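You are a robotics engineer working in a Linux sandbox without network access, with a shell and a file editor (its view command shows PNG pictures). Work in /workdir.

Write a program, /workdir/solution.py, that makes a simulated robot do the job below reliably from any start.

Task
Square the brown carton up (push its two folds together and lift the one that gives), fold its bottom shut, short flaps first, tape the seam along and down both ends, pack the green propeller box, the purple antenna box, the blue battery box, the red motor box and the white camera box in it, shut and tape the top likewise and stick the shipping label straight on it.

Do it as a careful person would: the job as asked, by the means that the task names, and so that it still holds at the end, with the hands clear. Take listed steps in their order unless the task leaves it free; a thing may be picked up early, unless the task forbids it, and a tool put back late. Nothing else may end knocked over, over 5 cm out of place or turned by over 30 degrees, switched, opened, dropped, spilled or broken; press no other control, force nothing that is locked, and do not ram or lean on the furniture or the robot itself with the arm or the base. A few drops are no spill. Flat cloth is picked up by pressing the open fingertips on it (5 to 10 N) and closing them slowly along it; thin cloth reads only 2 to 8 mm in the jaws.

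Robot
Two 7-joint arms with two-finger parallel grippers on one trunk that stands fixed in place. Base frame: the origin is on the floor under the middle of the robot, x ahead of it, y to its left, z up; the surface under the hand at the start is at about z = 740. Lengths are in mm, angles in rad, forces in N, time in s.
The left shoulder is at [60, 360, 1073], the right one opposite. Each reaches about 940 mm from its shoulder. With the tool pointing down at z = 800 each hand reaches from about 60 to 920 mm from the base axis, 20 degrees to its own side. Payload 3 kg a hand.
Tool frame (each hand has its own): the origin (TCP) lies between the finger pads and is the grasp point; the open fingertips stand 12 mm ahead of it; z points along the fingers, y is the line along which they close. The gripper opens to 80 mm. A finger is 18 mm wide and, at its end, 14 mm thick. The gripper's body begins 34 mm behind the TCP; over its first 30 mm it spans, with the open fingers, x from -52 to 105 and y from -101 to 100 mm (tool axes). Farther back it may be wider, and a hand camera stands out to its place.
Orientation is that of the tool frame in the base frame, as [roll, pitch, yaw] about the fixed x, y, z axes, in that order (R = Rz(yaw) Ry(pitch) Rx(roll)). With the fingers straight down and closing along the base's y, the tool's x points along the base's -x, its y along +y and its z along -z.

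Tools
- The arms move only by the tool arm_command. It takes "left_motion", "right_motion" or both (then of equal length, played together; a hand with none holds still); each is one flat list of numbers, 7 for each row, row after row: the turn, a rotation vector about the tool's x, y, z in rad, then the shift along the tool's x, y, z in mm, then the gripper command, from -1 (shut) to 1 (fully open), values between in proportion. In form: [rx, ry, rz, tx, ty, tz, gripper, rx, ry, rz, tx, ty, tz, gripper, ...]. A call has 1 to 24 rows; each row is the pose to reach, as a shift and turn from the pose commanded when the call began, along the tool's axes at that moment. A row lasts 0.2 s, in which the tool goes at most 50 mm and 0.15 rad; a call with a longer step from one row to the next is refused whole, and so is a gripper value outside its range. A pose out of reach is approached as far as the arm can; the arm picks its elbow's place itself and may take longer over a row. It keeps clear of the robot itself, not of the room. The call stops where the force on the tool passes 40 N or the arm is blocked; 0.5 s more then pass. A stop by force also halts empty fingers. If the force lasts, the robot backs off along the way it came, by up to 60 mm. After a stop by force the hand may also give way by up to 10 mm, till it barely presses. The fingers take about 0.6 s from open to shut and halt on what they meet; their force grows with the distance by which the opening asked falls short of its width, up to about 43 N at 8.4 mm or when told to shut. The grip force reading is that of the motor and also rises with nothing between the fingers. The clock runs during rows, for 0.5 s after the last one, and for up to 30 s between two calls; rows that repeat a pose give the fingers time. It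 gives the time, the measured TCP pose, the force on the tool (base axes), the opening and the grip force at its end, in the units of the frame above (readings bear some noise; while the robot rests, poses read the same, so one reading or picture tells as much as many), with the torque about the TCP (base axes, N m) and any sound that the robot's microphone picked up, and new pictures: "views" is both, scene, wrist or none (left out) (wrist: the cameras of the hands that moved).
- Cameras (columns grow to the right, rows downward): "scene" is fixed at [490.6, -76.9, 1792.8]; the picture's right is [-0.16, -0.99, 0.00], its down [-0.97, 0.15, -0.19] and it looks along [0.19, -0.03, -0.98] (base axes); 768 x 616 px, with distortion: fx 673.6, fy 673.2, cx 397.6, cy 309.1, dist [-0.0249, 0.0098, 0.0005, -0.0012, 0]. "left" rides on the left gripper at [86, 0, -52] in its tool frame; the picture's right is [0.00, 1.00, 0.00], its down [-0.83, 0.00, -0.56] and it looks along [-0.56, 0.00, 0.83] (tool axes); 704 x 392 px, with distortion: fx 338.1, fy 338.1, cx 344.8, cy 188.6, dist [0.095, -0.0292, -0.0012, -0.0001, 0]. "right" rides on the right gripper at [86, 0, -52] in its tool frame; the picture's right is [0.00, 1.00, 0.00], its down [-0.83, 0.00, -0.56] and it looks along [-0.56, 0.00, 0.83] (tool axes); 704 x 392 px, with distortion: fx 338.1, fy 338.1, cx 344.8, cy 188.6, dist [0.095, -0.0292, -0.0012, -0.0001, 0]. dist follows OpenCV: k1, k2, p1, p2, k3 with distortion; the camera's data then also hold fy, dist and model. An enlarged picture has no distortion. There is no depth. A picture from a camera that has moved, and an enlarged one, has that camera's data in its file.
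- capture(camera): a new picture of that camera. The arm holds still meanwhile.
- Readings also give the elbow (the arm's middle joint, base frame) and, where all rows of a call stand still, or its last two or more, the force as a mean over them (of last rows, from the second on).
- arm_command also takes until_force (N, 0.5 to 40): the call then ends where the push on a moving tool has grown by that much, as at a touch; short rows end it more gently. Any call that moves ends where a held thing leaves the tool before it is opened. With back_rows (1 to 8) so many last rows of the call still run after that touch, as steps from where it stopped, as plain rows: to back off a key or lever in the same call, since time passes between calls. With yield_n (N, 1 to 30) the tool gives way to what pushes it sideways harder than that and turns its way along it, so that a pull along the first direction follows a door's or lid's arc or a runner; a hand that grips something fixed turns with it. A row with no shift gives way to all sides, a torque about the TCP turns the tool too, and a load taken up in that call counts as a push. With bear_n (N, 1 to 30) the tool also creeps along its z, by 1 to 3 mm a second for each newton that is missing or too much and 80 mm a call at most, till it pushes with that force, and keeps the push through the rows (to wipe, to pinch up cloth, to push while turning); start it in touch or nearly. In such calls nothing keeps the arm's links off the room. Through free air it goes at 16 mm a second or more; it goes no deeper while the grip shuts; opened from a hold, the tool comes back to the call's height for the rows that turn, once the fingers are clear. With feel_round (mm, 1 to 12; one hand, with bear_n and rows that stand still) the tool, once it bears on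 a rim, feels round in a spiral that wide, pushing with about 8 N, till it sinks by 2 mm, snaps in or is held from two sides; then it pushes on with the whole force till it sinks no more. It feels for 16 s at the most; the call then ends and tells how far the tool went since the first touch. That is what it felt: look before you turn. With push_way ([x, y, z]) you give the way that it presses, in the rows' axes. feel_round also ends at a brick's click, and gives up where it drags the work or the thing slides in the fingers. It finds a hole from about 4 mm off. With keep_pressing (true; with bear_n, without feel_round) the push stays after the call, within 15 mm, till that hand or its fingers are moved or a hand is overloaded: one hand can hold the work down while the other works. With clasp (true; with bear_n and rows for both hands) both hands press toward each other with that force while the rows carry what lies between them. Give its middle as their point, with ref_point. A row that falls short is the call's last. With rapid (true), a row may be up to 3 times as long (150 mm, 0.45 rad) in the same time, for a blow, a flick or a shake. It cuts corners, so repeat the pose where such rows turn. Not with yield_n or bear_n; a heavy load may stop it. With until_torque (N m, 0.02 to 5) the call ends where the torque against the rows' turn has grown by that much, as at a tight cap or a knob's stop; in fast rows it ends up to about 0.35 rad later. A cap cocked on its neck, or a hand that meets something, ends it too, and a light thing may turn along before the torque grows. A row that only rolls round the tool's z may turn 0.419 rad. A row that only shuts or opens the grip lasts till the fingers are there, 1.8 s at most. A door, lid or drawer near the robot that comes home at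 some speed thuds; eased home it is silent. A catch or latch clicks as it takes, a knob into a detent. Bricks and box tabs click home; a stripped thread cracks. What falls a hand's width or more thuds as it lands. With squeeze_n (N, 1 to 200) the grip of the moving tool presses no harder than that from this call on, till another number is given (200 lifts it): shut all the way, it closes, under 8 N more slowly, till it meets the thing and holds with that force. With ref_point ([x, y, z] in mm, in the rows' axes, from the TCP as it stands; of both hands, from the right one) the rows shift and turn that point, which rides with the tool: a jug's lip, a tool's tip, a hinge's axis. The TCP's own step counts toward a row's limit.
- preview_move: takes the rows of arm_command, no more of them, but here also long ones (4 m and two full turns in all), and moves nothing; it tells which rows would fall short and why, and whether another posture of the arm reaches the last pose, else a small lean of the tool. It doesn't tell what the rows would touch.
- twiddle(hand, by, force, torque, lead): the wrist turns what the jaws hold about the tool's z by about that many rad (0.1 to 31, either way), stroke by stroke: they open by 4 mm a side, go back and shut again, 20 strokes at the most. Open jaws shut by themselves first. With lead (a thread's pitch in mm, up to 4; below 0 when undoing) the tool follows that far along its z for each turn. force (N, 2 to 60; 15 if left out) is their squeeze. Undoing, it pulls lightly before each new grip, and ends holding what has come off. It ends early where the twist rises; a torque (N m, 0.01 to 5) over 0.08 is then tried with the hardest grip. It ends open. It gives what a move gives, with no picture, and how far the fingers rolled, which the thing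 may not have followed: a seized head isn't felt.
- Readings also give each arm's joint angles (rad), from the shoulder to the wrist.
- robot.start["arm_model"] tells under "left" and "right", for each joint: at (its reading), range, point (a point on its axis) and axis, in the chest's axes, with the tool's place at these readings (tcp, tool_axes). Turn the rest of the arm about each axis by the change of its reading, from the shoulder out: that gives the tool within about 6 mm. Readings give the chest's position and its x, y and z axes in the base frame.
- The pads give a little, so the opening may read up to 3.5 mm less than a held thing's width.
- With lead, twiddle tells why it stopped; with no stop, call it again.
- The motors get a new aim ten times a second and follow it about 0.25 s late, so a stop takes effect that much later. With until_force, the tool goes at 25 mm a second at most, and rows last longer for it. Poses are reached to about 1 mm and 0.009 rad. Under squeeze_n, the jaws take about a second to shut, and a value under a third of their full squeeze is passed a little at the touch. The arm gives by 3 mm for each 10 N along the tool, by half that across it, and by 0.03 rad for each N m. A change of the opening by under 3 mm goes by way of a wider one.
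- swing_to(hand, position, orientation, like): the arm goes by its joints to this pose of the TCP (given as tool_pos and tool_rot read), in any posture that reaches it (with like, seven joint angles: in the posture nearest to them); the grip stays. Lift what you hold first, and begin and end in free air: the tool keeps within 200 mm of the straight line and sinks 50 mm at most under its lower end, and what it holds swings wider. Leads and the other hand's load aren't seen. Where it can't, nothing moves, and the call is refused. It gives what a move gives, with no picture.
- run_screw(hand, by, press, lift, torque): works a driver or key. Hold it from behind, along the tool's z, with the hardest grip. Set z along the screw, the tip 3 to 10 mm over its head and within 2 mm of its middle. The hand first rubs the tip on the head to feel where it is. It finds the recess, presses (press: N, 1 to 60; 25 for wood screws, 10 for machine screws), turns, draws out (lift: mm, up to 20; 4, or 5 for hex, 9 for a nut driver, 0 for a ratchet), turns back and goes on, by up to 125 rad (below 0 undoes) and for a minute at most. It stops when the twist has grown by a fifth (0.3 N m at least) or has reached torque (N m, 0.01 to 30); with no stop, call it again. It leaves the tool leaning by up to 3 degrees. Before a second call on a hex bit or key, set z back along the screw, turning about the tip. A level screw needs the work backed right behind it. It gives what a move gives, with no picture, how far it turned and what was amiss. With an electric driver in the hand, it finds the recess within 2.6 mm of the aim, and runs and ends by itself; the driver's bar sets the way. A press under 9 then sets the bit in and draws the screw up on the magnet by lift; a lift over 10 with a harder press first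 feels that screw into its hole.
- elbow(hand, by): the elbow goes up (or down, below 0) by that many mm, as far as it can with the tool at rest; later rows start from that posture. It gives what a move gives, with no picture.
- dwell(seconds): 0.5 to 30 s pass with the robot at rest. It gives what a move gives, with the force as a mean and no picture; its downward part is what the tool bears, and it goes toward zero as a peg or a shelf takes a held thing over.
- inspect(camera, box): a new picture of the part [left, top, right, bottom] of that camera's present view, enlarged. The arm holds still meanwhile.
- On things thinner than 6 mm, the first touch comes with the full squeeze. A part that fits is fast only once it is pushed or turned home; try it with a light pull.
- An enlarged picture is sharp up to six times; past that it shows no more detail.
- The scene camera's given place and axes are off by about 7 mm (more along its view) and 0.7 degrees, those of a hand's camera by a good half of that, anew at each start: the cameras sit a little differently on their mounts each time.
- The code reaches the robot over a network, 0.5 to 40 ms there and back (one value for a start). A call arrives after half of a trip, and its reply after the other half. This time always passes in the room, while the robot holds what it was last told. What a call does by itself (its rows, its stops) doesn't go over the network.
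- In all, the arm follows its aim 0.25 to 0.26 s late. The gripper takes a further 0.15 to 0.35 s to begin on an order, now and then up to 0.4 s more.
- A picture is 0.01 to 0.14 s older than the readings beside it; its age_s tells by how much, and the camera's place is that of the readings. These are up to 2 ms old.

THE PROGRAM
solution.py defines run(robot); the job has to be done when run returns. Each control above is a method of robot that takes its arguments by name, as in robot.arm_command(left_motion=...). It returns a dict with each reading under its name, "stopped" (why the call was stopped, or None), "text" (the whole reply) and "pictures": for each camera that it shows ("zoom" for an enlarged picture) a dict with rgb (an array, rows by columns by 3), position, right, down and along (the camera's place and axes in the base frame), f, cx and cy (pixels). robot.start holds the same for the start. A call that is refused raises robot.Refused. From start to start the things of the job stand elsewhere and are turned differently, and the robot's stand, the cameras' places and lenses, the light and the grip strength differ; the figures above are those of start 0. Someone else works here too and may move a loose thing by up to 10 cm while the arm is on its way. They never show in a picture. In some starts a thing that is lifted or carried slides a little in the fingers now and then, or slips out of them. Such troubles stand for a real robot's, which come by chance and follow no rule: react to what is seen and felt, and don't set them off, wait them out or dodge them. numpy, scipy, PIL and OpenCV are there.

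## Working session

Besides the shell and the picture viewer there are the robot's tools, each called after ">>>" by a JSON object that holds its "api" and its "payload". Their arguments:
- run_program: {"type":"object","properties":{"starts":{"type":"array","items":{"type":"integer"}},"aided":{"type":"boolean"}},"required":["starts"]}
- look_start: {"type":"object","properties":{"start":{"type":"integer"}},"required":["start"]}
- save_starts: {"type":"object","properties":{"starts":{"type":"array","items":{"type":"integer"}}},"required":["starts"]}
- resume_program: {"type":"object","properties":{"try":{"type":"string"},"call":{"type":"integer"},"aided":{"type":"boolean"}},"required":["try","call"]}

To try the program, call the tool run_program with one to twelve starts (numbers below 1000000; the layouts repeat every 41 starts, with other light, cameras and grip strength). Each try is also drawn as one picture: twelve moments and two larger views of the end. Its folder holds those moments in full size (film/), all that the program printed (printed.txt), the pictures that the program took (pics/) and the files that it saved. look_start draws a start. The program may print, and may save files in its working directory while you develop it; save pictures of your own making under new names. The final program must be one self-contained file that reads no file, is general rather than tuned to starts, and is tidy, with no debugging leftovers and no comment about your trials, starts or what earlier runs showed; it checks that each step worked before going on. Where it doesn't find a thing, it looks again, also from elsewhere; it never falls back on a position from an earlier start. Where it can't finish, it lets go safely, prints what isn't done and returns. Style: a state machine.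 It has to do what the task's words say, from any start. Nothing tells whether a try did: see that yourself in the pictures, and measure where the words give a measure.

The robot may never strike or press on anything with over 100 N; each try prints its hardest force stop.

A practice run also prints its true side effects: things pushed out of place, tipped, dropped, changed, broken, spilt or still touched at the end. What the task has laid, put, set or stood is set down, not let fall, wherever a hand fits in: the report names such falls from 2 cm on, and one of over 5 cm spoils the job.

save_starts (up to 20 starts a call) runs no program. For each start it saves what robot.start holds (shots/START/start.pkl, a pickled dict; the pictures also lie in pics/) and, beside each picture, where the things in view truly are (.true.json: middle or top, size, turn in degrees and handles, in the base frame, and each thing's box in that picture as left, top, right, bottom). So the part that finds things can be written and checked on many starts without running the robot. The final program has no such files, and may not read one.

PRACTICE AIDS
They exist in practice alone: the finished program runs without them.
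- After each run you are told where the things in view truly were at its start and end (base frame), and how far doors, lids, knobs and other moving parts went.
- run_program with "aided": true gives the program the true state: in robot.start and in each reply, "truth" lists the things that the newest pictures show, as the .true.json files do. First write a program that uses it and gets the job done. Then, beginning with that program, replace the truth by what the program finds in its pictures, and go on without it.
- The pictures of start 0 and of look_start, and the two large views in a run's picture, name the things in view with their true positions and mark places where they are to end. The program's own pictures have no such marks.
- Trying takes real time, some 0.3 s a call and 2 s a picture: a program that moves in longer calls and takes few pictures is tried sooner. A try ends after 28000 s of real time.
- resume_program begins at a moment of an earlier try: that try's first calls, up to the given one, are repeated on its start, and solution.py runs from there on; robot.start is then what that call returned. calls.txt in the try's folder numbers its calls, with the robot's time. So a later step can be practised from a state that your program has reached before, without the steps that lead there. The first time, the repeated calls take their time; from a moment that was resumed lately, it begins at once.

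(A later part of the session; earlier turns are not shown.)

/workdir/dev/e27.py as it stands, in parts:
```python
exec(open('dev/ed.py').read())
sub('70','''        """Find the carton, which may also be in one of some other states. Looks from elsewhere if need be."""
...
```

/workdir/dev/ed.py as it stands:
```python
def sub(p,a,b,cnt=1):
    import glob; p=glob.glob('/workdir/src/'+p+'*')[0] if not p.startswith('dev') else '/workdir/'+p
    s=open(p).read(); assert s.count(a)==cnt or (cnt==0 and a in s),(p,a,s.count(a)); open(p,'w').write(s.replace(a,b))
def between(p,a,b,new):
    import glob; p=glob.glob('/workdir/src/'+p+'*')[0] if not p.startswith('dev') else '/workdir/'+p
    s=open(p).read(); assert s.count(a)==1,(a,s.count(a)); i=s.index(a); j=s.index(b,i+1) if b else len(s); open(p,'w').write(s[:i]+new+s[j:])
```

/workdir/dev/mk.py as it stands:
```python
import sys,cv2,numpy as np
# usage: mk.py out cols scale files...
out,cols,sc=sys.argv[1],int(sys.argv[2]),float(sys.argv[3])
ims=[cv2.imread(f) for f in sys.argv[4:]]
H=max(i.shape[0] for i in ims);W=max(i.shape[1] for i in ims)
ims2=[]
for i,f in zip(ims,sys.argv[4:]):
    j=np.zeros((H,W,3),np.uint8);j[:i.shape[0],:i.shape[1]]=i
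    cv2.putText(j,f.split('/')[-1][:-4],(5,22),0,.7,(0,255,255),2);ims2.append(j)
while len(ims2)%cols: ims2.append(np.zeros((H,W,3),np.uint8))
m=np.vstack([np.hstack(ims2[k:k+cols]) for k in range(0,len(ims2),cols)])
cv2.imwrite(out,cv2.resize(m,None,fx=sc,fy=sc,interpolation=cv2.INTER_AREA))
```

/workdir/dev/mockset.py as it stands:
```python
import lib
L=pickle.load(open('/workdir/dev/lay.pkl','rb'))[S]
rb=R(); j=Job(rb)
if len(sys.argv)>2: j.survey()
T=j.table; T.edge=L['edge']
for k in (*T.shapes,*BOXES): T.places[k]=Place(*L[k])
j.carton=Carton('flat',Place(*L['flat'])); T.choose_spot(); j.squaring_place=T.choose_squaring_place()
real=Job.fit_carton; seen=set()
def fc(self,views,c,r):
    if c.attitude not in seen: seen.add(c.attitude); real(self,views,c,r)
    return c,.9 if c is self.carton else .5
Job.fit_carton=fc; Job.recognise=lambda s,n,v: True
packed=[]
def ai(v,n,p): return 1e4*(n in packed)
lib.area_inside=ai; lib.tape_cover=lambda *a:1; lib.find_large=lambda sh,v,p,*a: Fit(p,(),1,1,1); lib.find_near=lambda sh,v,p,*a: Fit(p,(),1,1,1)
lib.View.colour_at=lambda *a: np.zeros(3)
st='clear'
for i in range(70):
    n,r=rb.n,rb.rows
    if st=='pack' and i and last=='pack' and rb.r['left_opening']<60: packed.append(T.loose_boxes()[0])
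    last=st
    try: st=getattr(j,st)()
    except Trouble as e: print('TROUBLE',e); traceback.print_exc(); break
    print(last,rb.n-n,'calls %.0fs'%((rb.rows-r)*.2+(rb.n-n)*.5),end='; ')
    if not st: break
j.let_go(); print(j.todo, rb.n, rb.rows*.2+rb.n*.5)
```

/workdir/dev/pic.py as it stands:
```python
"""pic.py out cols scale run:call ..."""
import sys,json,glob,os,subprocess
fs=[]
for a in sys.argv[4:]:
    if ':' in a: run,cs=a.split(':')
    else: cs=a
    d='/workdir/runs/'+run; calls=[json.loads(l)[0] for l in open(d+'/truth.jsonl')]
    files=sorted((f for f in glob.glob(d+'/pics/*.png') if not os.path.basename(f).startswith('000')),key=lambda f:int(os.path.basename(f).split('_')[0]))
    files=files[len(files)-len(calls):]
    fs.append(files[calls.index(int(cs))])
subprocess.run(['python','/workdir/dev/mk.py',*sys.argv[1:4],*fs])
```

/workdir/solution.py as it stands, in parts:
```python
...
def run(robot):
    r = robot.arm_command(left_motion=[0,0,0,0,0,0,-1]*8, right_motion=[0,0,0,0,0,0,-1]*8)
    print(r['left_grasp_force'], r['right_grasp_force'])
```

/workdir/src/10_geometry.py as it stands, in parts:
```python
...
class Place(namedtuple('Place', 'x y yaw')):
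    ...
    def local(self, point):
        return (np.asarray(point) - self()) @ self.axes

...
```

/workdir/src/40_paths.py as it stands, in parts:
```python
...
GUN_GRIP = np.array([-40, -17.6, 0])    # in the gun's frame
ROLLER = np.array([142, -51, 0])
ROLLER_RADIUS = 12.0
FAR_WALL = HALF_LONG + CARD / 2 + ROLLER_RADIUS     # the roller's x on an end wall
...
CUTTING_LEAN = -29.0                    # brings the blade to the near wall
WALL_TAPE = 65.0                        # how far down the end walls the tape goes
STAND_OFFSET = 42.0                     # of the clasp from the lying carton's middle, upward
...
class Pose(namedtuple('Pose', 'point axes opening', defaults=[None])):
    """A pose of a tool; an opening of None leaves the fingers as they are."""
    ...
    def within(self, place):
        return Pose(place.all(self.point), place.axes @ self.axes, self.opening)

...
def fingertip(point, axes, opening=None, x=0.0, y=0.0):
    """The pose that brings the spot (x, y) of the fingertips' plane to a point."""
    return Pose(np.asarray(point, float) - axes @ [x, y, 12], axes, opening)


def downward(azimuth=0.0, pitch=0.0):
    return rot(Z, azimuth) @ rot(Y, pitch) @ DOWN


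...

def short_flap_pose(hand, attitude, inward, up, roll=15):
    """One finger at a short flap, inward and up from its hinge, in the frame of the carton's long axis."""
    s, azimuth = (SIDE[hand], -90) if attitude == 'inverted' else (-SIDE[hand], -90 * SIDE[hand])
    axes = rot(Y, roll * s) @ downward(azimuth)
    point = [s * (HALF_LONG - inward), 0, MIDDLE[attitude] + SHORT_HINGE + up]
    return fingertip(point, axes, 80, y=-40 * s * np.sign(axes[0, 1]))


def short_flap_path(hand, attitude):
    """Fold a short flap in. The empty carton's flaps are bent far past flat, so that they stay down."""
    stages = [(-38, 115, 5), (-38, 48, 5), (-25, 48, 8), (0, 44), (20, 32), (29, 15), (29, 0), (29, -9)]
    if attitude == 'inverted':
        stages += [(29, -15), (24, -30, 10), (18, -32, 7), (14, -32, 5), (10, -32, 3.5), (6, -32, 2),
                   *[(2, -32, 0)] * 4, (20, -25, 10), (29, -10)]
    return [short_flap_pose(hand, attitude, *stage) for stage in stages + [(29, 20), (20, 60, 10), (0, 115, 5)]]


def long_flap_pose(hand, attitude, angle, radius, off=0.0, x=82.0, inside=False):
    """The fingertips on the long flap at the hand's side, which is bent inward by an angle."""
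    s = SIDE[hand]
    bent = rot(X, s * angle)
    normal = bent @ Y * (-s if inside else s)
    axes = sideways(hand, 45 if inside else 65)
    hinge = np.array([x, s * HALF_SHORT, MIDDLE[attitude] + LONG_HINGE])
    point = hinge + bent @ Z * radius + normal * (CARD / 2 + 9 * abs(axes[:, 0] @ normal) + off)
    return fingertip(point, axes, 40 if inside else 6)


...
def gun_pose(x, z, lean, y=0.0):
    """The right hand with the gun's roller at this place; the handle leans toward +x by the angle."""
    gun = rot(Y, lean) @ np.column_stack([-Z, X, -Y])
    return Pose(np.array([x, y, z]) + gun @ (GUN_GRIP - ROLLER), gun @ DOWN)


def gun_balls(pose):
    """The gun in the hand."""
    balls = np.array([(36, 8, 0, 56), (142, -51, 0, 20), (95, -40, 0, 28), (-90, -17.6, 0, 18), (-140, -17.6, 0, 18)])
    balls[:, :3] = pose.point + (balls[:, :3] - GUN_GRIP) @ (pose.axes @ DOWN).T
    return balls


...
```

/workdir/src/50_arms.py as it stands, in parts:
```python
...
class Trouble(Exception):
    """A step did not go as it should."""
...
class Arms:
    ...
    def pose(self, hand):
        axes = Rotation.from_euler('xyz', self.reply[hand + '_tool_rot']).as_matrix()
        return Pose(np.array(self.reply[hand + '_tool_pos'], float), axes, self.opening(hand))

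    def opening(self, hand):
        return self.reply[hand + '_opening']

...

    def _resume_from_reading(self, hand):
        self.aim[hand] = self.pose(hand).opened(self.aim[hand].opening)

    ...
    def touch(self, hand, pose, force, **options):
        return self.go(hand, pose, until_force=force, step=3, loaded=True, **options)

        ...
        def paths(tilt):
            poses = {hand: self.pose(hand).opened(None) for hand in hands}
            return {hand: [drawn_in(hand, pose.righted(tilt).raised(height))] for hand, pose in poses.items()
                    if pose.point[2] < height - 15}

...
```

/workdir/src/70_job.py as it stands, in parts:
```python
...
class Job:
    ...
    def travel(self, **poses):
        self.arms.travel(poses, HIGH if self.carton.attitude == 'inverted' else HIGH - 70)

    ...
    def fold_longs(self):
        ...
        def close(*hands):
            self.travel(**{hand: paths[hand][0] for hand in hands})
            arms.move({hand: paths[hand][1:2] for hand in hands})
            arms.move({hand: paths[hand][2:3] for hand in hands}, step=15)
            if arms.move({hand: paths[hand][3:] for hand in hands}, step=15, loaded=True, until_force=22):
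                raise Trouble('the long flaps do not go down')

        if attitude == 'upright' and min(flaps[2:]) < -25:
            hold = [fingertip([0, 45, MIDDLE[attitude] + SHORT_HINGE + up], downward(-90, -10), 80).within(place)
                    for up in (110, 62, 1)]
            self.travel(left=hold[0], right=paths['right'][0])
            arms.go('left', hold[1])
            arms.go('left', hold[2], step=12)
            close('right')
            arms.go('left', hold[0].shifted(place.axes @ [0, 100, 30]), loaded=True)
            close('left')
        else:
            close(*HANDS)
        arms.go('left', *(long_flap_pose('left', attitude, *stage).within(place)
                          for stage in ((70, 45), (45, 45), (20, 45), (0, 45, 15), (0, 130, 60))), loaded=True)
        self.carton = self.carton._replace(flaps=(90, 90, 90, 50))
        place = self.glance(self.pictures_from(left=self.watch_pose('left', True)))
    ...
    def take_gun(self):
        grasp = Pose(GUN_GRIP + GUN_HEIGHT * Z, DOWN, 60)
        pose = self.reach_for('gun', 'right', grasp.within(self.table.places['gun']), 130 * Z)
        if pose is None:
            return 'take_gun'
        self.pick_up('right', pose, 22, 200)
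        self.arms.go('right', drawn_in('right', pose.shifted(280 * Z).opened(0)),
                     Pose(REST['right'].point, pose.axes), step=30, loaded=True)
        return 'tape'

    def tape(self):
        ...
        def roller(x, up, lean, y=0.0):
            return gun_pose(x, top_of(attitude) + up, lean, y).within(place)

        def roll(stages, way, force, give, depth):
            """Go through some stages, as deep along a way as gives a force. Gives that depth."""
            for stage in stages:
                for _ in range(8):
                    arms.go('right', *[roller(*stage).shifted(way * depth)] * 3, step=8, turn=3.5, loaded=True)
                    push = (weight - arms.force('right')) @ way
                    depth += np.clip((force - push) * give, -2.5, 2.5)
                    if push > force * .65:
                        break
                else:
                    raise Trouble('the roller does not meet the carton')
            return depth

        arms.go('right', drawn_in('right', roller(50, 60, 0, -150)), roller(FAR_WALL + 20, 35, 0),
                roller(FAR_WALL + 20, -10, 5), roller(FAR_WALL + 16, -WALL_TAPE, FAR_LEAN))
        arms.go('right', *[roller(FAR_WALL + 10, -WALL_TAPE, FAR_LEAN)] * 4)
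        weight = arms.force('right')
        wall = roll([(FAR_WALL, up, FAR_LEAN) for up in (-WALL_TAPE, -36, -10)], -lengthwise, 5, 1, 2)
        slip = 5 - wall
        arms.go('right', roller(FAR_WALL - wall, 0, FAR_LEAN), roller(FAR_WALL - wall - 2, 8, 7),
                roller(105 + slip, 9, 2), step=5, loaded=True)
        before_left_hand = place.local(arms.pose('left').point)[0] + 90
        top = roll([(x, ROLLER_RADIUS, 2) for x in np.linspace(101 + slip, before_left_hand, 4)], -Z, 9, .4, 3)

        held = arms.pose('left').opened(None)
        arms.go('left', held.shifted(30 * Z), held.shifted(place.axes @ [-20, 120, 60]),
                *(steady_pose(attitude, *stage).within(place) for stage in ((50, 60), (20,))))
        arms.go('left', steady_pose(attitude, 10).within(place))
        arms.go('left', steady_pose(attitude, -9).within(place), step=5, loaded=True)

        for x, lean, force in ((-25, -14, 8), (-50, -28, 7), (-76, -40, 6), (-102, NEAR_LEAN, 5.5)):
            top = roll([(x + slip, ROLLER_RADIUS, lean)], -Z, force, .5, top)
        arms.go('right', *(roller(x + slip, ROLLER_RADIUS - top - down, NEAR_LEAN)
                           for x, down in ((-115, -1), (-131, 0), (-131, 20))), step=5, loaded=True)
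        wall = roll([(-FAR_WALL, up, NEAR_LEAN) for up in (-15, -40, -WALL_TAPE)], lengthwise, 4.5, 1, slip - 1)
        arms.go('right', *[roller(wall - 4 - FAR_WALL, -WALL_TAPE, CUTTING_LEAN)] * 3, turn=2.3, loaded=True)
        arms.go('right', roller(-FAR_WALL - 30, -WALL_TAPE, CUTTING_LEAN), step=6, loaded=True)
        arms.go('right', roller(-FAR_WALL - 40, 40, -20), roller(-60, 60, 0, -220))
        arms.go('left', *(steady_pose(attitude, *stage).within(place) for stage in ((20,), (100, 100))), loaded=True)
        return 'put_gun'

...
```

>>> {"api": "run_program", "payload": {"starts": [32,3,6,21,25], "aided": true}}

```text
start 32: the program ran to its end; ended at 3 s after 1 calls; force stops 0; side effects: none; picture: runs/056_start32/film.png
truly, at the start (base frame, mm): brown carton middle [674.0, -224.0, 742.0], turned -90.0 degrees; green propeller box middle [746.0, 134.0, 752.0], turned -65.0 degrees; brown carton inside top [630.0, -224.0, 818.0], turned -90.0 degrees; purple antenna box middle [889.0, -97.0, 753.0], turned 127.0 degrees; blue battery box middle [791.0, -4.0, 756.0], turned 56.0 degrees; red motor box middle [660.0, 40.0, 757.0], turned 112.0 degrees; white camera box middle [799.0, -88.0, 756.0], turned -174.0 degrees; shipping label middle [899.0, 79.0, 815.0], turned -71.0 degrees; brown carton back bottom flap middle [587.0, -374.0, 751.0], turned to 0.0 degrees (shut 90.0, open 0.0); brown carton front bottom flap middle [586.0, -224.0, 742.0], turned to 0.0 degrees (shut 90.0, open 0.0); brown carton left bottom flap middle [589.0, -194.0, 748.0], turned to 0.0 degrees (shut 90.0, open 0.0); folded orange t-shirt middle [785.0, 353.0, 792.0], turned -90.0 degrees; folded orange t-shirt middle [785.0, 348.0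, 771.0], turned -89.0 degrees; brown carton back wall middle [675.0, -374.0, 751.0], turned to 178.0 degrees (shut 90.0, open 0.0); brown carton left wall middle [674.0, -194.0, 748.0], turned to 2.0 degrees (shut 90.0, open 0.0); folded orange t-shirt middle [785.0, 354.0, 750.0], turned -91.0 degrees
truly, at the end (base frame, mm): brown carton middle [674.0, -224.0, 742.0], turned -90.0 degrees; green propeller box middle [746.0, 134.0, 752.0], turned -65.0 degrees; brown carton inside top [630.0, -224.0, 818.0], turned -90.0 degrees; purple antenna box middle [889.0, -97.0, 753.0], turned 127.0 degrees; blue battery box middle [791.0, -4.0, 756.0], turned 56.0 degrees; red motor box middle [660.0, 40.0, 757.0], turned 112.0 degrees; white camera box middle [799.0, -88.0, 756.0], turned -174.0 degrees; shipping label middle [899.0, 79.0, 815.0], turned -71.0 degrees; brown carton back bottom flap middle [587.0, -374.0, 751.0], turned to 0.0 degrees (shut 90.0, open 0.0); brown carton front bottom flap middle [586.0, -224.0, 742.0], turned to 0.0 degrees (shut 90.0, open 0.0); brown carton left bottom flap middle [589.0, -194.0, 748.0], turned to 0.0 degrees (shut 90.0, open 0.0); folded orange t-shirt middle [785.0, 353.0, 792.0], turned -90.0 degrees; folded orange t-shirt middle [785.0, 348.0, 771.0], turned -89.0 degrees; brown carton back wall middle [675.0, -374.0, 751.0], turned to 178.0 degrees (shut 90.0, open 0.0); brown carton left wall middle [674.0, -194.0, 748.0], turned to 2.0 degrees (shut 90.0, open 0.0); folded orange t-shirt middle [785.0, 354.0, 750.0], turned -91.0 degrees
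truly, parts that move: brown carton back bottom flap turns from 90 (shut) to 0 (open) degrees: 0 at the start, 0 to 0 on the way, 0 at the end; brown carton front bottom flap turns from 90 (shut) to 0 (open) degrees: 0 at the start, 0 to 0 on the way, 0 at the end; brown carton left bottom flap turns from 90 (shut) to 0 (open) degrees: 0 at the start, 0 to 0 on the way, 0 at the end; brown carton back wall turns from 90 (shut) to 0 (open) degrees: 178 at the start, 178 to 178 on the way, 178 at the end; brown carton left wall turns from 90 (shut) to 0 (open) degrees: 2 at the start, 2 to 2 on the way, 2 at the end
15.8 15.7

start 3: the program ran to its end; ended at 3 s after 1 calls; force stops 0; side effects: none; picture: runs/056_start3/film.png
truly, at the start (base frame, mm): brown carton middle [554.0, -208.0, 742.0], turned -163.0 degrees; green propeller box middle [689.0, -13.0, 752.0], turned -123.0 degrees; brown carton inside top [541.0, -166.0, 818.0], turned -163.0 degrees; purple antenna box middle [620.0, 94.0, 753.0], turned -82.0 degrees; blue battery box middle [452.0, -12.0, 756.0], turned 142.0 degrees; red motor box middle [441.0, 89.0, 757.0], turned 71.0 degrees; white camera box middle [520.0, 91.0, 756.0], turned 57.0 degrees; shipping label middle [804.0, 6.0, 815.0], turned -77.0 degrees; folded orange t-shirt middle [635.0, 303.0, 792.0], turned -90.0 degrees; folded orange t-shirt middle [635.0, 298.0, 771.0], turned -89.0 degrees; folded orange t-shirt middle [635.0, 303.0, 750.0], turned -91.0 degrees; brown carton back wall middle [411.0, -252.0, 751.0], turned to 178.0 degrees (shut 90.0, open 0.0); brown carton back bottom flap middle [385.0, -167.0, 751.0], turned to 0.0 degrees (shut 90.0, open 0.0); brown carton back top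 flap middle [437.0, -337.0, 751.0], turned to 0.0 degrees (shut 90.0, open 0.0); brown carton left wall middle [583.0, -200.0, 748.0], turned to 2.0 degrees (shut 90.0, open 0.0); brown carton front bottom flap middle [528.0, -123.0, 742.0], turned to 0.0 degrees (shut 90.0, open 0.0)
truly, at the end (base frame, mm): brown carton middle [554.0, -208.0, 742.0], turned -163.0 degrees; green propeller box middle [689.0, -13.0, 752.0], turned -123.0 degrees; brown carton inside top [541.0, -166.0, 818.0], turned -163.0 degrees; purple antenna box middle [620.0, 94.0, 753.0], turned -82.0 degrees; blue battery box middle [452.0, -12.0, 756.0], turned 142.0 degrees; red motor box middle [441.0, 89.0, 757.0], turned 71.0 degrees; white camera box middle [520.0, 91.0, 756.0], turned 57.0 degrees; shipping label middle [804.0, 6.0, 815.0], turned -77.0 degrees; folded orange t-shirt middle [635.0, 303.0, 792.0], turned -90.0 degrees; folded orange t-shirt middle [635.0, 298.0, 771.0], turned -89.0 degrees; folded orange t-shirt middle [635.0, 303.0, 750.0], turned -91.0 degrees; brown carton back wall middle [411.0, -252.0, 751.0], turned to 178.0 degrees (shut 90.0, open 0.0); brown carton back bottom flap middle [385.0, -167.0, 751.0], turned to 0.0 degrees (shut 90.0, open 0.0); brown carton back top flap middle [437.0, -337.0, 751.0], turned to 0.0 degrees (shut 90.0, open 0.0); brown carton left wall middle [583.0, -200.0, 748.0], turned to 2.0 degrees (shut 90.0, open 0.0); brown carton front bottom flap middle [528.0, -123.0, 742.0], turned to 0.0 degrees (shut 90.0, open 0.0)
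truly, parts that move: brown carton back wall turns from 90 (shut) to 0 (open) degrees: 178 at the start, 178 to 178 on the way, 178 at the end; brown carton back bottom flap turns from 90 (shut) to 0 (open) degrees: 0 at the start, 0 to 0 on the way, 0 at the end; brown carton back top flap turns from 90 (shut) to 0 (open) degrees: 0 at the start, 0 to 0 on the way, 0 at the end; brown carton left wall turns from 90 (shut) to 0 (open) degrees: 2 at the start, 2 to 2 on the way, 2 at the end; brown carton front bottom flap turns from 90 (shut) to 0 (open) degrees: 0 at the start, 0 to 0 on the way, 0 at the end
21.2 22.9

start 6: the program ran to its end; ended at 3 s after 1 calls; force stops 0; side effects: none; picture: runs/056_start6/film.png
truly, at the start (base frame, mm): green propeller box middle [786.0, -232.0, 752.0], turned 6.0 degrees; brown carton inside top [598.0, -229.0, 818.0], turned 176.0 degrees; purple antenna box middle [767.0, 82.0, 753.0], turned 96.0 degrees; blue battery box middle [721.0, -19.0, 756.0], turned -106.0 degrees; red motor box middle [544.0, -91.0, 757.0], turned 87.0 degrees; white camera box middle [615.0, 46.0, 756.0], turned -76.0 degrees; shipping label middle [854.0, -23.0, 815.0], turned -91.0 degrees; brown carton back wall middle [446.0, -264.0, 751.0], turned to 178.0 degrees (shut 90.0, open 0.0); folded orange t-shirt middle [735.0, 253.0, 792.0], turned -90.0 degrees; brown carton back bottom flap middle [452.0, -175.0, 751.0], turned to 0.0 degrees (shut 90.0, open 0.0); folded orange t-shirt middle [735.0, 248.0, 771.0], turned -89.0 degrees; brown carton back top flap middle [440.0, -352.0, 751.0], turned to 0.0 degrees (shut 90.0, open 0.0); folded orange t-shirt middle [735.0, 254.0, 750.0], turned -91.0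 degrees; brown carton left wall middle [625.0, -275.0, 748.0], turned to 2.0 degrees (shut 90.0, open 0.0); brown carton front bottom flap middle [601.0, -185.0, 742.0], turned to 0.0 degrees (shut 90.0, open 0.0); brown carton front top flap middle [589.0, -362.0, 742.0], turned to 0.0 degrees (shut 90.0, open 0.0)
truly, at the end (base frame, mm): green propeller box middle [786.0, -232.0, 752.0], turned 6.0 degrees; brown carton inside top [598.0, -229.0, 818.0], turned 176.0 degrees; purple antenna box middle [767.0, 82.0, 753.0], turned 96.0 degrees; blue battery box middle [721.0, -19.0, 756.0], turned -106.0 degrees; red motor box middle [544.0, -91.0, 757.0], turned 87.0 degrees; white camera box middle [615.0, 46.0, 756.0], turned -76.0 degrees; shipping label middle [854.0, -23.0, 815.0], turned -91.0 degrees; brown carton back wall middle [446.0, -264.0, 751.0], turned to 178.0 degrees (shut 90.0, open 0.0); folded orange t-shirt middle [735.0, 253.0, 792.0], turned -90.0 degrees; brown carton back bottom flap middle [452.0, -175.0, 751.0], turned to 0.0 degrees (shut 90.0, open 0.0); folded orange t-shirt middle [735.0, 248.0, 771.0], turned -89.0 degrees; brown carton back top flap middle [440.0, -352.0, 751.0], turned to 0.0 degrees (shut 90.0, open 0.0); folded orange t-shirt middle [735.0, 254.0, 750.0], turned -91.0 degrees; brown carton left wall middle [625.0, -275.0, 748.0], turned to 2.0 degrees (shut 90.0, open 0.0); brown carton front bottom flap middle [601.0, -185.0, 742.0], turned to 0.0 degrees (shut 90.0, open 0.0); brown carton front top flap middle [589.0, -362.0, 742.0], turned to 0.0 degrees (shut 90.0, open 0.0)
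truly, parts that move: brown carton back wall turns from 90 (shut) to 0 (open) degrees: 178 at the start, 178 to 178 on the way, 178 at the end; brown carton back bottom flap turns from 90 (shut) to 0 (open) degrees: 0 at the start, 0 to 0 on the way, 0 at the end; brown carton back top flap turns from 90 (shut) to 0 (open) degrees: 0 at the start, 0 to 0 on the way, 0 at the end; brown carton left wall turns from 90 (shut) to 0 (open) degrees: 2 at the start, 2 to 2 on the way, 2 at the end; brown carton front bottom flap turns from 90 (shut) to 0 (open) degrees: 0 at the start, 0 to 0 on the way, 0 at the end; brown carton front top flap turns from 90 (shut) to 0 (open) degrees: 0 at the start, 0 to 0 on the way, 0 at the end
18.1 16.9

start 21: the program ran to its end; ended at 3 s after 1 calls; force stops 0; side effects: none; picture: runs/056_start21/film.png
truly, at the start (base frame, mm): brown carton middle [638.0, -160.0, 742.0], turned -90.0 degrees; green propeller box middle [617.0, 77.0, 752.0], turned 122.0 degrees; brown carton inside top [593.0, -160.0, 818.0], turned -90.0 degrees; purple antenna box middle [625.0, 169.0, 753.0], turned 80.0 degrees; blue battery box middle [382.0, 27.0, 756.0], turned -137.0 degrees; red motor box middle [518.0, 18.0, 757.0], turned -85.0 degrees; white camera box middle [620.0, -10.0, 756.0], turned -17.0 degrees; shipping label middle [775.0, 52.0, 815.0], turned -67.0 degrees; brown carton back wall middle [639.0, -310.0, 751.0], turned to 178.0 degrees (shut 90.0, open 0.0); brown carton back bottom flap middle [550.0, -310.0, 751.0], turned to 0.0 degrees (shut 90.0, open 0.0); brown carton back top flap middle [728.0, -309.0, 751.0], turned to 0.0 degrees (shut 90.0, open 0.0); folded orange t-shirt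 middle [635.0, 353.0, 792.0], turned -90.0 degrees; brown carton front bottom flap middle [549.0, -160.0, 742.0], turned to 0.0 degrees (shut 90.0, open 0.0); brown carton left wall middle [638.0, -130.0, 748.0], turned to 2.0 degrees (shut 90.0, open 0.0); red tape gun middle [625.0, -505.0, 769.0], turned 19.0 degrees; brown carton left bottom flap middle [553.0, -130.0, 748.0], turned to 0.0 degrees (shut 90.0, open 0.0)
truly, at the end (base frame, mm): brown carton middle [638.0, -160.0, 742.0], turned -90.0 degrees; green propeller box middle [617.0, 77.0, 752.0], turned 122.0 degrees; brown carton inside top [593.0, -160.0, 818.0], turned -90.0 degrees; purple antenna box middle [625.0, 169.0, 753.0], turned 80.0 degrees; blue battery box middle [382.0, 27.0, 756.0], turned -137.0 degrees; red motor box middle [518.0, 18.0, 757.0], turned -85.0 degrees; white camera box middle [620.0, -10.0, 756.0], turned -17.0 degrees; shipping label middle [775.0, 52.0, 815.0], turned -67.0 degrees; brown carton back wall middle [639.0, -310.0, 751.0], turned to 178.0 degrees (shut 90.0, open 0.0); brown carton back bottom flap middle [550.0, -310.0, 751.0], turned to 0.0 degrees (shut 90.0, open 0.0); brown carton back top flap middle [728.0, -309.0, 751.0], turned to 0.0 degrees (shut 90.0, open 0.0); folded orange t-shirt middle [635.0, 353.0, 792.0], turned -90.0 degrees; brown carton front bottom flap middle [549.0, -160.0, 742.0], turned to 0.0 degrees (shut 90.0, open 0.0); red tape gun middle [625.0, -505.0, 769.0], turned 19.0 degrees; brown carton left wall middle [638.0, -130.0, 748.0], turned to 2.0 degrees (shut 90.0, open 0.0); brown carton left bottom flap middle [553.0, -130.0, 748.0], turned to 0.0 degrees (shut 90.0, open 0.0)
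truly, parts that move: brown carton back wall turns from 90 (shut) to 0 (open) degrees: 178 at the start, 178 to 178 on the way, 178 at the end; brown carton back bottom flap turns from 90 (shut) to 0 (open) degrees: 0 at the start, 0 to 0 on the way, 0 at the end; brown carton back top flap turns from 90 (shut) to 0 (open) degrees: 0 at the start, 0 to 0 on the way, 0 at the end; brown carton front bottom flap turns from 90 (shut) to 0 (open) degrees: 0 at the start, 0 to 0 on the way, 0 at the end; brown carton left wall turns from 90 (shut) to 0 (open) degrees: 2 at the start, 2 to 2 on the way, 2 at the end; brown carton left bottom flap turns from 90 (shut) to 0 (open) degrees: 0 at the start, 0 to 0 on the way, 0 at the end
23.2 23.1

start 25: the program ran to its end; ended at 3 s after 1 calls; force stops 0; side effects: none; picture: runs/056_start25/film.png
truly, at the start (base frame, mm): brown carton middle [521.0, -53.0, 742.0], turned 160.0 degrees; green propeller box middle [531.0, 246.0, 752.0], turned 179.0 degrees; brown carton inside top [536.0, -11.0, 818.0], turned 160.0 degrees; purple antenna box middle [724.0, 223.0, 753.0], turned 169.0 degrees; blue battery box middle [739.0, 62.0, 756.0], turned -18.0 degrees; red motor box middle [649.0, 125.0, 757.0], turned 49.0 degrees; white camera box middle [465.0, 178.0, 756.0], turned -42.0 degrees; shipping label middle [845.0, 167.0, 815.0], turned -100.0 degrees; brown carton left top flap middle [521.0, -143.0, 748.0], turned to 0.0 degrees (shut 90.0, open 0.0); red tape gun middle [620.0, -342.0, 769.0], turned 1.0 degrees; brown carton left wall middle [550.0, -63.0, 748.0], turned to 2.0 degrees (shut 90.0, open 0.0); brown carton front top flap middle [491.0, -137.0, 742.0], turned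 to 0.0 degrees (shut 90.0, open 0.0); folded orange t-shirt middle [685.0, 453.0, 792.0], turned -90.0 degrees; brown carton left bottom flap middle [578.0, 17.0, 748.0], turned to 0.0 degrees (shut 90.0, open 0.0); folded orange t-shirt middle [685.0, 448.0, 771.0], turned -89.0 degrees; brown carton front bottom flap middle [551.0, 31.0, 742.0], turned to 0.0 degrees (shut 90.0, open 0.0)
truly, at the end (base frame, mm): brown carton middle [521.0, -53.0, 742.0], turned 160.0 degrees; green propeller box middle [531.0, 246.0, 752.0], turned 179.0 degrees; brown carton inside top [536.0, -11.0, 818.0], turned 160.0 degrees; purple antenna box middle [724.0, 223.0, 753.0], turned 169.0 degrees; blue battery box middle [739.0, 62.0, 756.0], turned -18.0 degrees; red motor box middle [649.0, 125.0, 757.0], turned 49.0 degrees; white camera box middle [465.0, 178.0, 756.0], turned -42.0 degrees; shipping label middle [845.0, 167.0, 815.0], turned -100.0 degrees; brown carton left top flap middle [521.0, -143.0, 748.0], turned to 0.0 degrees (shut 90.0, open 0.0); red tape gun middle [620.0, -342.0, 769.0], turned 1.0 degrees; brown carton left wall middle [550.0, -63.0, 748.0], turned to 2.0 degrees (shut 90.0, open 0.0); brown carton front top flap middle [491.0, -137.0, 742.0], turned to 0.0 degrees (shut 90.0, open 0.0); folded orange t-shirt middle [685.0, 453.0, 792.0], turned -90.0 degrees; brown carton left bottom flap middle [578.0, 17.0, 748.0], turned to 0.0 degrees (shut 90.0, open 0.0); folded orange t-shirt middle [685.0, 448.0, 771.0], turned -89.0 degrees; brown carton front bottom flap middle [551.0, 31.0, 742.0], turned to 0.0 degrees (shut 90.0, open 0.0)
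truly, parts that move: brown carton left top flap turns from 90 (shut) to 0 (open) degrees: 0 at the start, 0 to 0 on the way, 0 at the end; brown carton left wall turns from 90 (shut) to 0 (open) degrees: 2 at the start, 2 to 2 on the way, 2 at the end; brown carton front top flap turns from 90 (shut) to 0 (open) degrees: 0 at the start, 0 to 0 on the way, 0 at the end; brown carton left bottom flap turns from 90 (shut) to 0 (open) degrees: 0 at the start, 0 to 0 on the way, 0 at the end; brown carton front bottom flap turns from 90 (shut) to 0 (open) degrees: 0 at the start, 0 to 0 on the way, 0 at the end
30.4 33.2
```

```bash
cd /workdir && find . -name '*zoom*.png' | head -20; ls pics | head
```

```text
./runs/006_start0/pics/027_zoom.png
./runs/006_start0/pics/020_zoom.png
./runs/006_start0/pics/016_zoom.png
./runs/006_start0/pics/006_zoom.png
./runs/006_start0/pics/024_zoom.png
./runs/006_start0/pics/003_zoom.png
./runs/028_start21/pics/177_zoom.png
./runs/028_start21/pics/169_zoom.png
./runs/028_start21/pics/171_zoom.png
./runs/028_start21/pics/175_zoom.png
./runs/028_start21/pics/173_zoom.png
./runs/007_start21/pics/011_zoom.png
./runs/007_start21/pics/007_zoom.png
./runs/007_start21/pics/009_zoom.png
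./runs/007_start21/pics/016_zoom.png
./runs/007_start21/pics/003_zoom.png
./runs/005_start0/pics/004_zoom.png
./runs/005_start0/pics/005_zoom.png
./runs/005_start0/pics/003_zoom.png
./runs/029_start21/pics/183_zoom.png
```

```bash
cd /workdir && python dev/mk.py /tmp/a.png 2 0.8 runs/005_start0/pics/003_zoom.png runs/005_start0/pics/004_zoom.png runs/005_start0/pics/005_zoom.png runs/006_start0/pics/003_zoom.png; python -c "
from PIL import Image; print(Image.open('/tmp/a.png').size)"
```

```text
(1229, 982)
```

View /tmp/a.png

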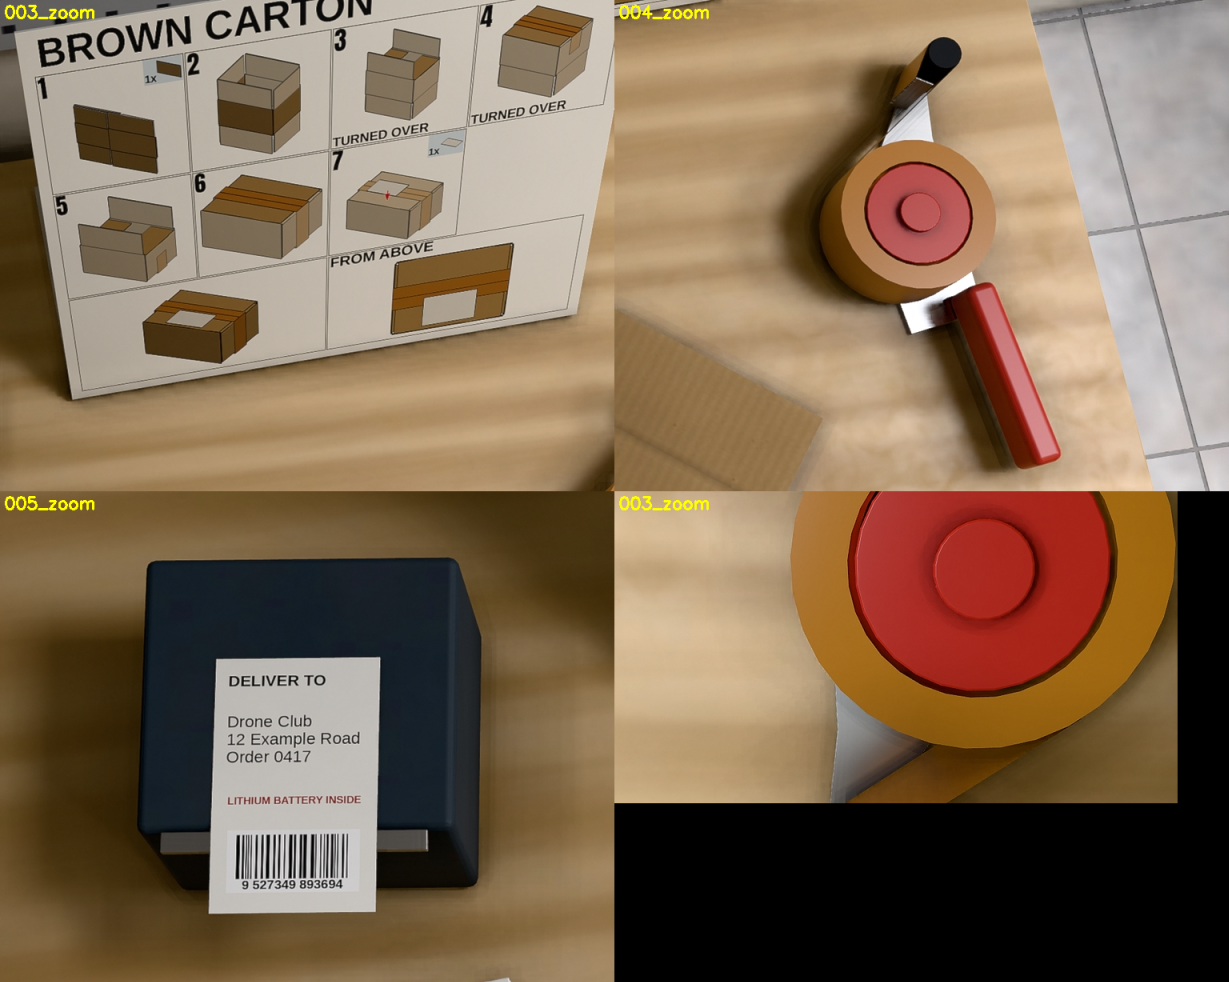

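```bash
cd /workdir && export OMP_NUM_THREADS=1; for r in 3 13; do grep 'capture check_tape' runs/054_start$r/log.txt | cut -c1-12 | tr '\n' ' '; echo; done; python - <<'E'
import subprocess,re
a=[]
for r in (3,13):
    cs=[l.split()[0] for l in open(f'runs/054_start{r}/log.txt') if 'capture check_tape' in l][-2:]
    a+=[f'054_start{r}:{c}' for c in cs]
subprocess.run(['python','dev/pic.py','/tmp/a.png','2','1',*a])
E
```

```text
182 t347 cap 183 t347 cap 471 t912 cap 472 t912 cap 
165 t322 cap 166 t322 cap 507 t981 cap 508 t981 cap 
```

View /tmp/a.png

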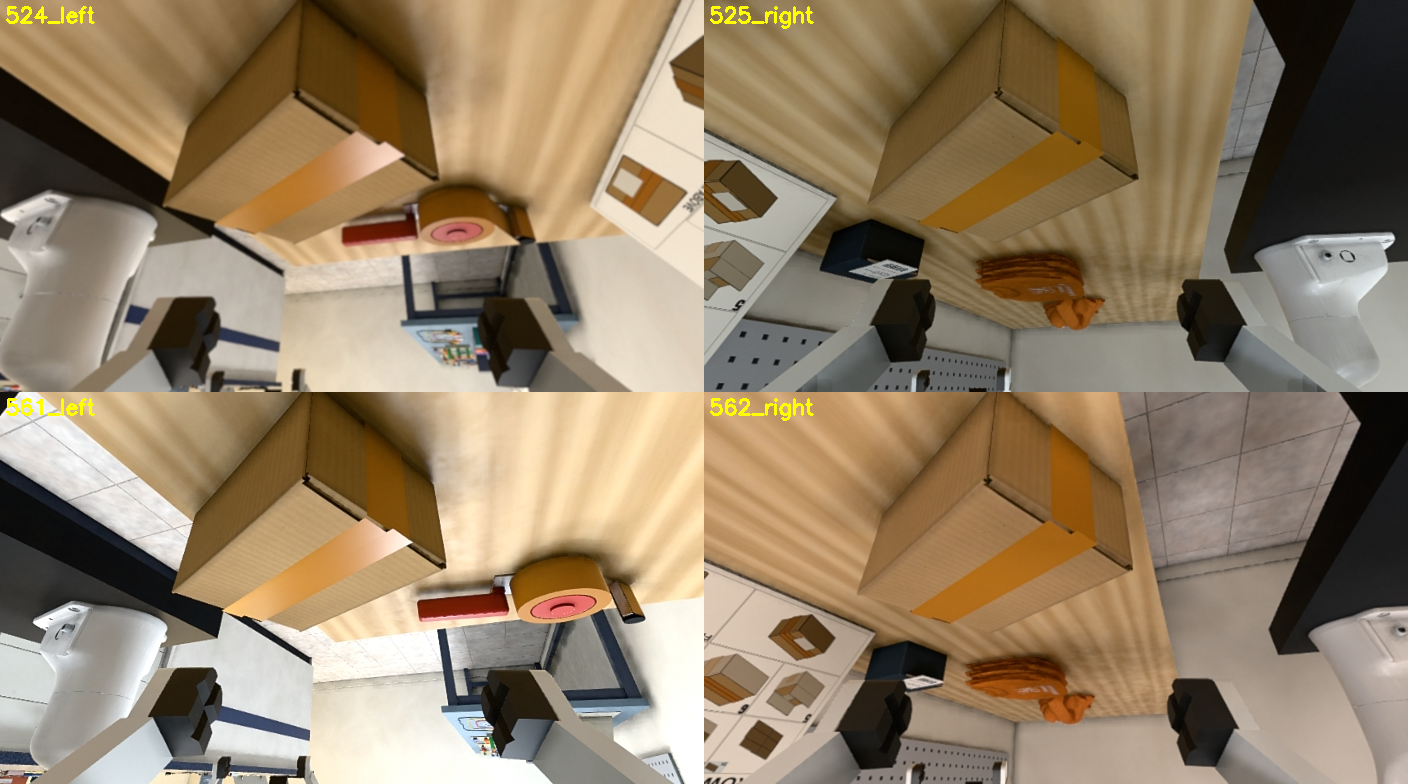

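```bash
cd /workdir && export OMP_NUM_THREADS=1; cat dev/ed.py; python - <<'E'
exec(open('dev/ed.py').read())
sub('40',"""ROLLER = np.array([142, -51, 0])
""","""GUN_TILT = 18.0                         # of the hand on the gun: the handle then rests against it and cannot droop
ROLLER = np.array([142, -51, 0])
""")
sub('40',"WALL_TAPE = 65.0 ","WALL_TAPE = 62.0 ")
sub('40',"gun @ (GUN_GRIP - ROLLER), gun @ DOWN)","gun @ (GUN_GRIP - ROLLER), gun @ downward(0, -GUN_TILT))")
sub('40',"@ (pose.axes @ DOWN).T","@ downward(0, -GUN_TILT) @ pose.axes.T")
sub('70',"grasp = Pose(GUN_GRIP + GUN_HEIGHT * Z, DOWN, 60)","grasp = Pose(GUN_GRIP + GUN_HEIGHT * Z, downward(0, -GUN_TILT - 1), 60)")
between('70',"        arms.go('right', roller(FAR_WALL - wall, 0, FAR_LEAN)","        held = arms.pose('left')","""        arms.go('right', roller(FAR_WALL - wall, 0, FAR_LEAN), roller(FAR_WALL + 4 - wall, 12, 7),
                roller(112 + slip, 24, 2), roller(99 + slip, 24, 2), step=6, loaded=True)
        if not arms.touch('right', roller(99 + slip, 0, 2), 4):
            raise Trouble('the roller does not meet the carton')
        top = (roller(0, ROLLER_RADIUS, 2).point - arms.pose('right').point)[2] + 1
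        before_left_hand = place.local(arms.pose('left').point)[0] + 90
        top = roll([(x, ROLLER_RADIUS, 2) for x in np.linspace(99 + slip, before_left_hand, 4)], -Z, 9, .4, top)

""")
sub('70',"""                    if push > force * .65:
""","""                    if arms.opening('right') > 27:
                        raise Trouble('the gun is caught')
                    if push > force * .65:
""")
between('70',"        arms.go('right', *[roller(wall - 4 - FAR_WALL","        arms.go('right', roller(-FAR_WALL - 30","""        for more in (0, 3, 6):
            arms.go('right', *[roller(wall - 4 - FAR_WALL, more - WALL_TAPE, CUTTING_LEAN + more / 2)] * 3,
                    turn=2.3, loaded=True)
            if arms.heard('snap'):
                break
""")
sub('50',"""    def _resume_from_reading""","""    def heard(self, sound):
        return any(line.startswith('heard') and sound in line for line in self.reply['text'].splitlines())

    def _resume_from_reading""")
# short flaps
between('40',"def short_flap_pose","def short_flap_path",'''def short_flap_pose(hand, attitude, inward, up, roll=15):
    """One finger at a short flap, inward and up from its hinge. The left hand has the flap at +x."""
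    s = SIDE[hand]
    axes = rot(Y, roll * s) @ (downward(-90) if attitude == 'inverted' else downward(-90 * s, -12))
    point = [s * (HALF_LONG - inward), 0, MIDDLE[attitude] + SHORT_HINGE + up]
    return fingertip(point, axes, 80, y=-40 * s * np.sign(axes[0, 1]))


''')
sub('40',"def long_flap_pose",'''def holding_path():
    """The left hand's fingers take the two short top flaps down, one after the other.

    The gap between these flaps is as wide as the open fingers, so the hand first leans to the one at +x.
    """
    stages = [(70, 110, 15), (70, 62, 15), (66, 52, 15), (52, 38, 15), (43, 28, 15), (45, 18, 11), (54, 1, 0)]
    return [fingertip([x, 45, MIDDLE['upright'] + SHORT_HINGE + up], rot(Y, tilt) @ downward(-90, -10), 80, y=54)
            for x, up, tilt in stages]


def long_flap_pose''')
between('70',"            hold = [fingertip([0, 45","            close('right')","""            hold = [pose.within(place) for pose in holding_path()]
            self.travel(left=hold[0], right=paths['right'][0])
            arms.go('left', hold[1])
            arms.go('left', *hold[2:], step=8)
""")
E
sed -n '/def fold_longs/,/def take_gun/p' src/70_job.py | head -32; cat dev/mock.py | head -60
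```

```text
def sub(p,a,b,cnt=1):
    import glob; p=glob.glob('/workdir/src/'+p+'*')[0] if not p.startswith('dev') else '/workdir/'+p
    s=open(p).read(); assert s.count(a)==cnt or (cnt==0 and a in s),(p,a,s.count(a)); open(p,'w').write(s.replace(a,b))
def between(p,a,b,new):
    import glob; p=glob.glob('/workdir/src/'+p+'*')[0] if not p.startswith('dev') else '/workdir/'+p
    s=open(p).read(); assert s.count(a)==1,(a,s.count(a)); i=s.index(a); j=s.index(b,i+1) if b else len(s); open(p,'w').write(s[:i]+new+s[j:])
    def fold_longs(self):
        """Bend the long flaps flat; the left hand then holds both down while the right one leaves."""
        arms = self.arms
        if self.visits['fold_longs', self.todo[0]] > 1 or self.todo[0].startswith('tape'):
            self.locate_carton(others=[self.carton._replace(flaps=(90, 90, 50, 50))])
        attitude, place, flaps, _ = self.carton
        paths = {hand: [pose.within(place) for pose in closing_path(hand, attitude, angle)]
                 for hand, angle in zip(HANDS, flaps[:1:-1])}

        def close(*hands):
            self.travel(**{hand: paths[hand][0] for hand in hands})
            arms.move({hand: paths[hand][1:2] for hand in hands})
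            arms.move({hand: paths[hand][2:3] for hand in hands}, step=15)
            if arms.move({hand: paths[hand][3:] for hand in hands}, step=15, loaded=True, until_force=22):
                raise Trouble('the long flaps do not go down')

        if attitude == 'upright' and min(flaps[2:]) < -25:
            hold = [pose.within(place) for pose in holding_path()]
            self.travel(left=hold[0], right=paths['right'][0])
            arms.go('left', hold[1])
            arms.go('left', *hold[2:], step=8)
            close('right')
            arms.go('left', hold[0].shifted(place.axes @ [0, 100, 30]), loaded=True)
            close('left')
        else:
            close(*HANDS)
        arms.go('left', *(long_flap_pose('left', attitude, *stage).within(place)
                          for stage in ((70, 45), (45, 45), (20, 45), (0, 45, 15), (0, 130, 60))), loaded=True)
        self.carton = self.carton._replace(flaps=(90, 90, 90, 50))
        place = self.glance(self.pictures_from(left=self.watch_pose('left', True)))
        self.travel(left=straddle_pose(attitude, 0, 30, 110).within(place))
        arms.go('left', straddle_pose(attitude, 0, 8, 60).within(place))
"""dry run with ideal arms and stubbed vision, to catch python errors"""
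import sys; sys.path.insert(0,'/workdir/dev')
from lib import *
import traceback
S=int(sys.argv[1]) if len(sys.argv)>1 else 21
start=pickle.load(open('/workdir/shots/3/start.pkl','rb'))
class R:
    class Refused(Exception): pass
    def __init__(s): s.start=start; s.r=dict(start); s.n=0; s.rows=0
    def arm_command(s,**k):
        r=dict(s.r); r['stopped']=None; r['text']=''; s.n+=1
        for h in HANDS:
            if h+'_motion' in k:
                m=np.array(k[h+'_motion']).reshape(-1,7); assert len(m)<=24; s.rows+=len(m)*(h=='left' or 'left_motion' not in k)
                A=Rotation.from_euler('xyz',r[h+'_tool_rot']).as_matrix()
                mm=np.vstack([np.zeros(7),m]); assert np.linalg.norm(np.diff(mm[:,3:6],axis=0),axis=1).max()<=50
                q=Rotation.from_rotvec(mm[:,:3]); assert (q[:-1].inv()*q[1:]).magnitude().max()<=.15
                ps=[Pose(np.array(r[h+'_tool_pos'])+A@x[3:6],A@Rotation.from_rotvec(x[:3]).as_matrix()) for x in m]
                worst=min(reach_left(h,p) for p in ps); st=max(easy_posture(h,p)[1] for p in ps[::3])
                if worst<3 or st>.9:
                    f=sys._getframe(1); nm=[]
                    while f: nm.append('%s:%d'%(f.f_code.co_name,f.f_lineno)); f=f.f_back
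                    print('\n  REACH',h,'%.0f strain %.2f'%(worst,st),'>'.join(x for x in nm[::-1] if not x.startswith(('<','move:','go:'))))
                r[h+'_tool_pos']=list(np.array(r[h+'_tool_pos'])+A@m[-1,3:6]); A=A@Rotation.from_rotvec(m[-1,:3]).as_matrix()
                r[h+'_tool_rot']=list(Rotation.from_matrix(A).as_euler('xyz')); r[h+'_opening']=(m[-1,6]+1)*40
                r[h+'_joint angles']=easy_posture(h,Pose(np.array(r[h+'_tool_pos']),A))[0]
        r['left_contact_force']=[0,6,6]
        f=sys._getframe(1); names=[]
        while f: names.append(f.f_code.co_name); f=f.f_back
        r['right_contact_force']=[0,0,0]
        if 'roll' in names:
            f=sys._getframe(1)
            while f.f_code.co_name!='roll': f=f.f_back
            r['right_contact_force']=list(-f.f_locals['way']*f.f_locals['force'])
        for h in HANDS: r[h+'_elbow']=list(SHOULDERS[h]+300*Z)
        if 'touch' in names: r['stopped']='as was asked'
        if 'grip' in names and 'pick_up' in names:
            f=sys._getframe(1)
            while f.f_code.co_name!='pick_up': f=f.f_back
            r[f.f_locals['hand']+'_opening']=f.f_locals['width']
        s.r=r; return r
    def swing_to(s,**k): print('swing'); raise SystemExit
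    def capture(s,camera):
        p=dict(start['pictures'][camera]); A=Rotation.from_euler('xyz',s.r[camera+'_tool_rot']).as_matrix()
        p['position']=np.array(s.r[camera+'_tool_pos'])+A@CAMERA; p['right'],p['down'],p['along']=(A@CT).T
        return {'pictures':{camera:p}}
exec(open('/workdir/dev/mockset.py').read())
```

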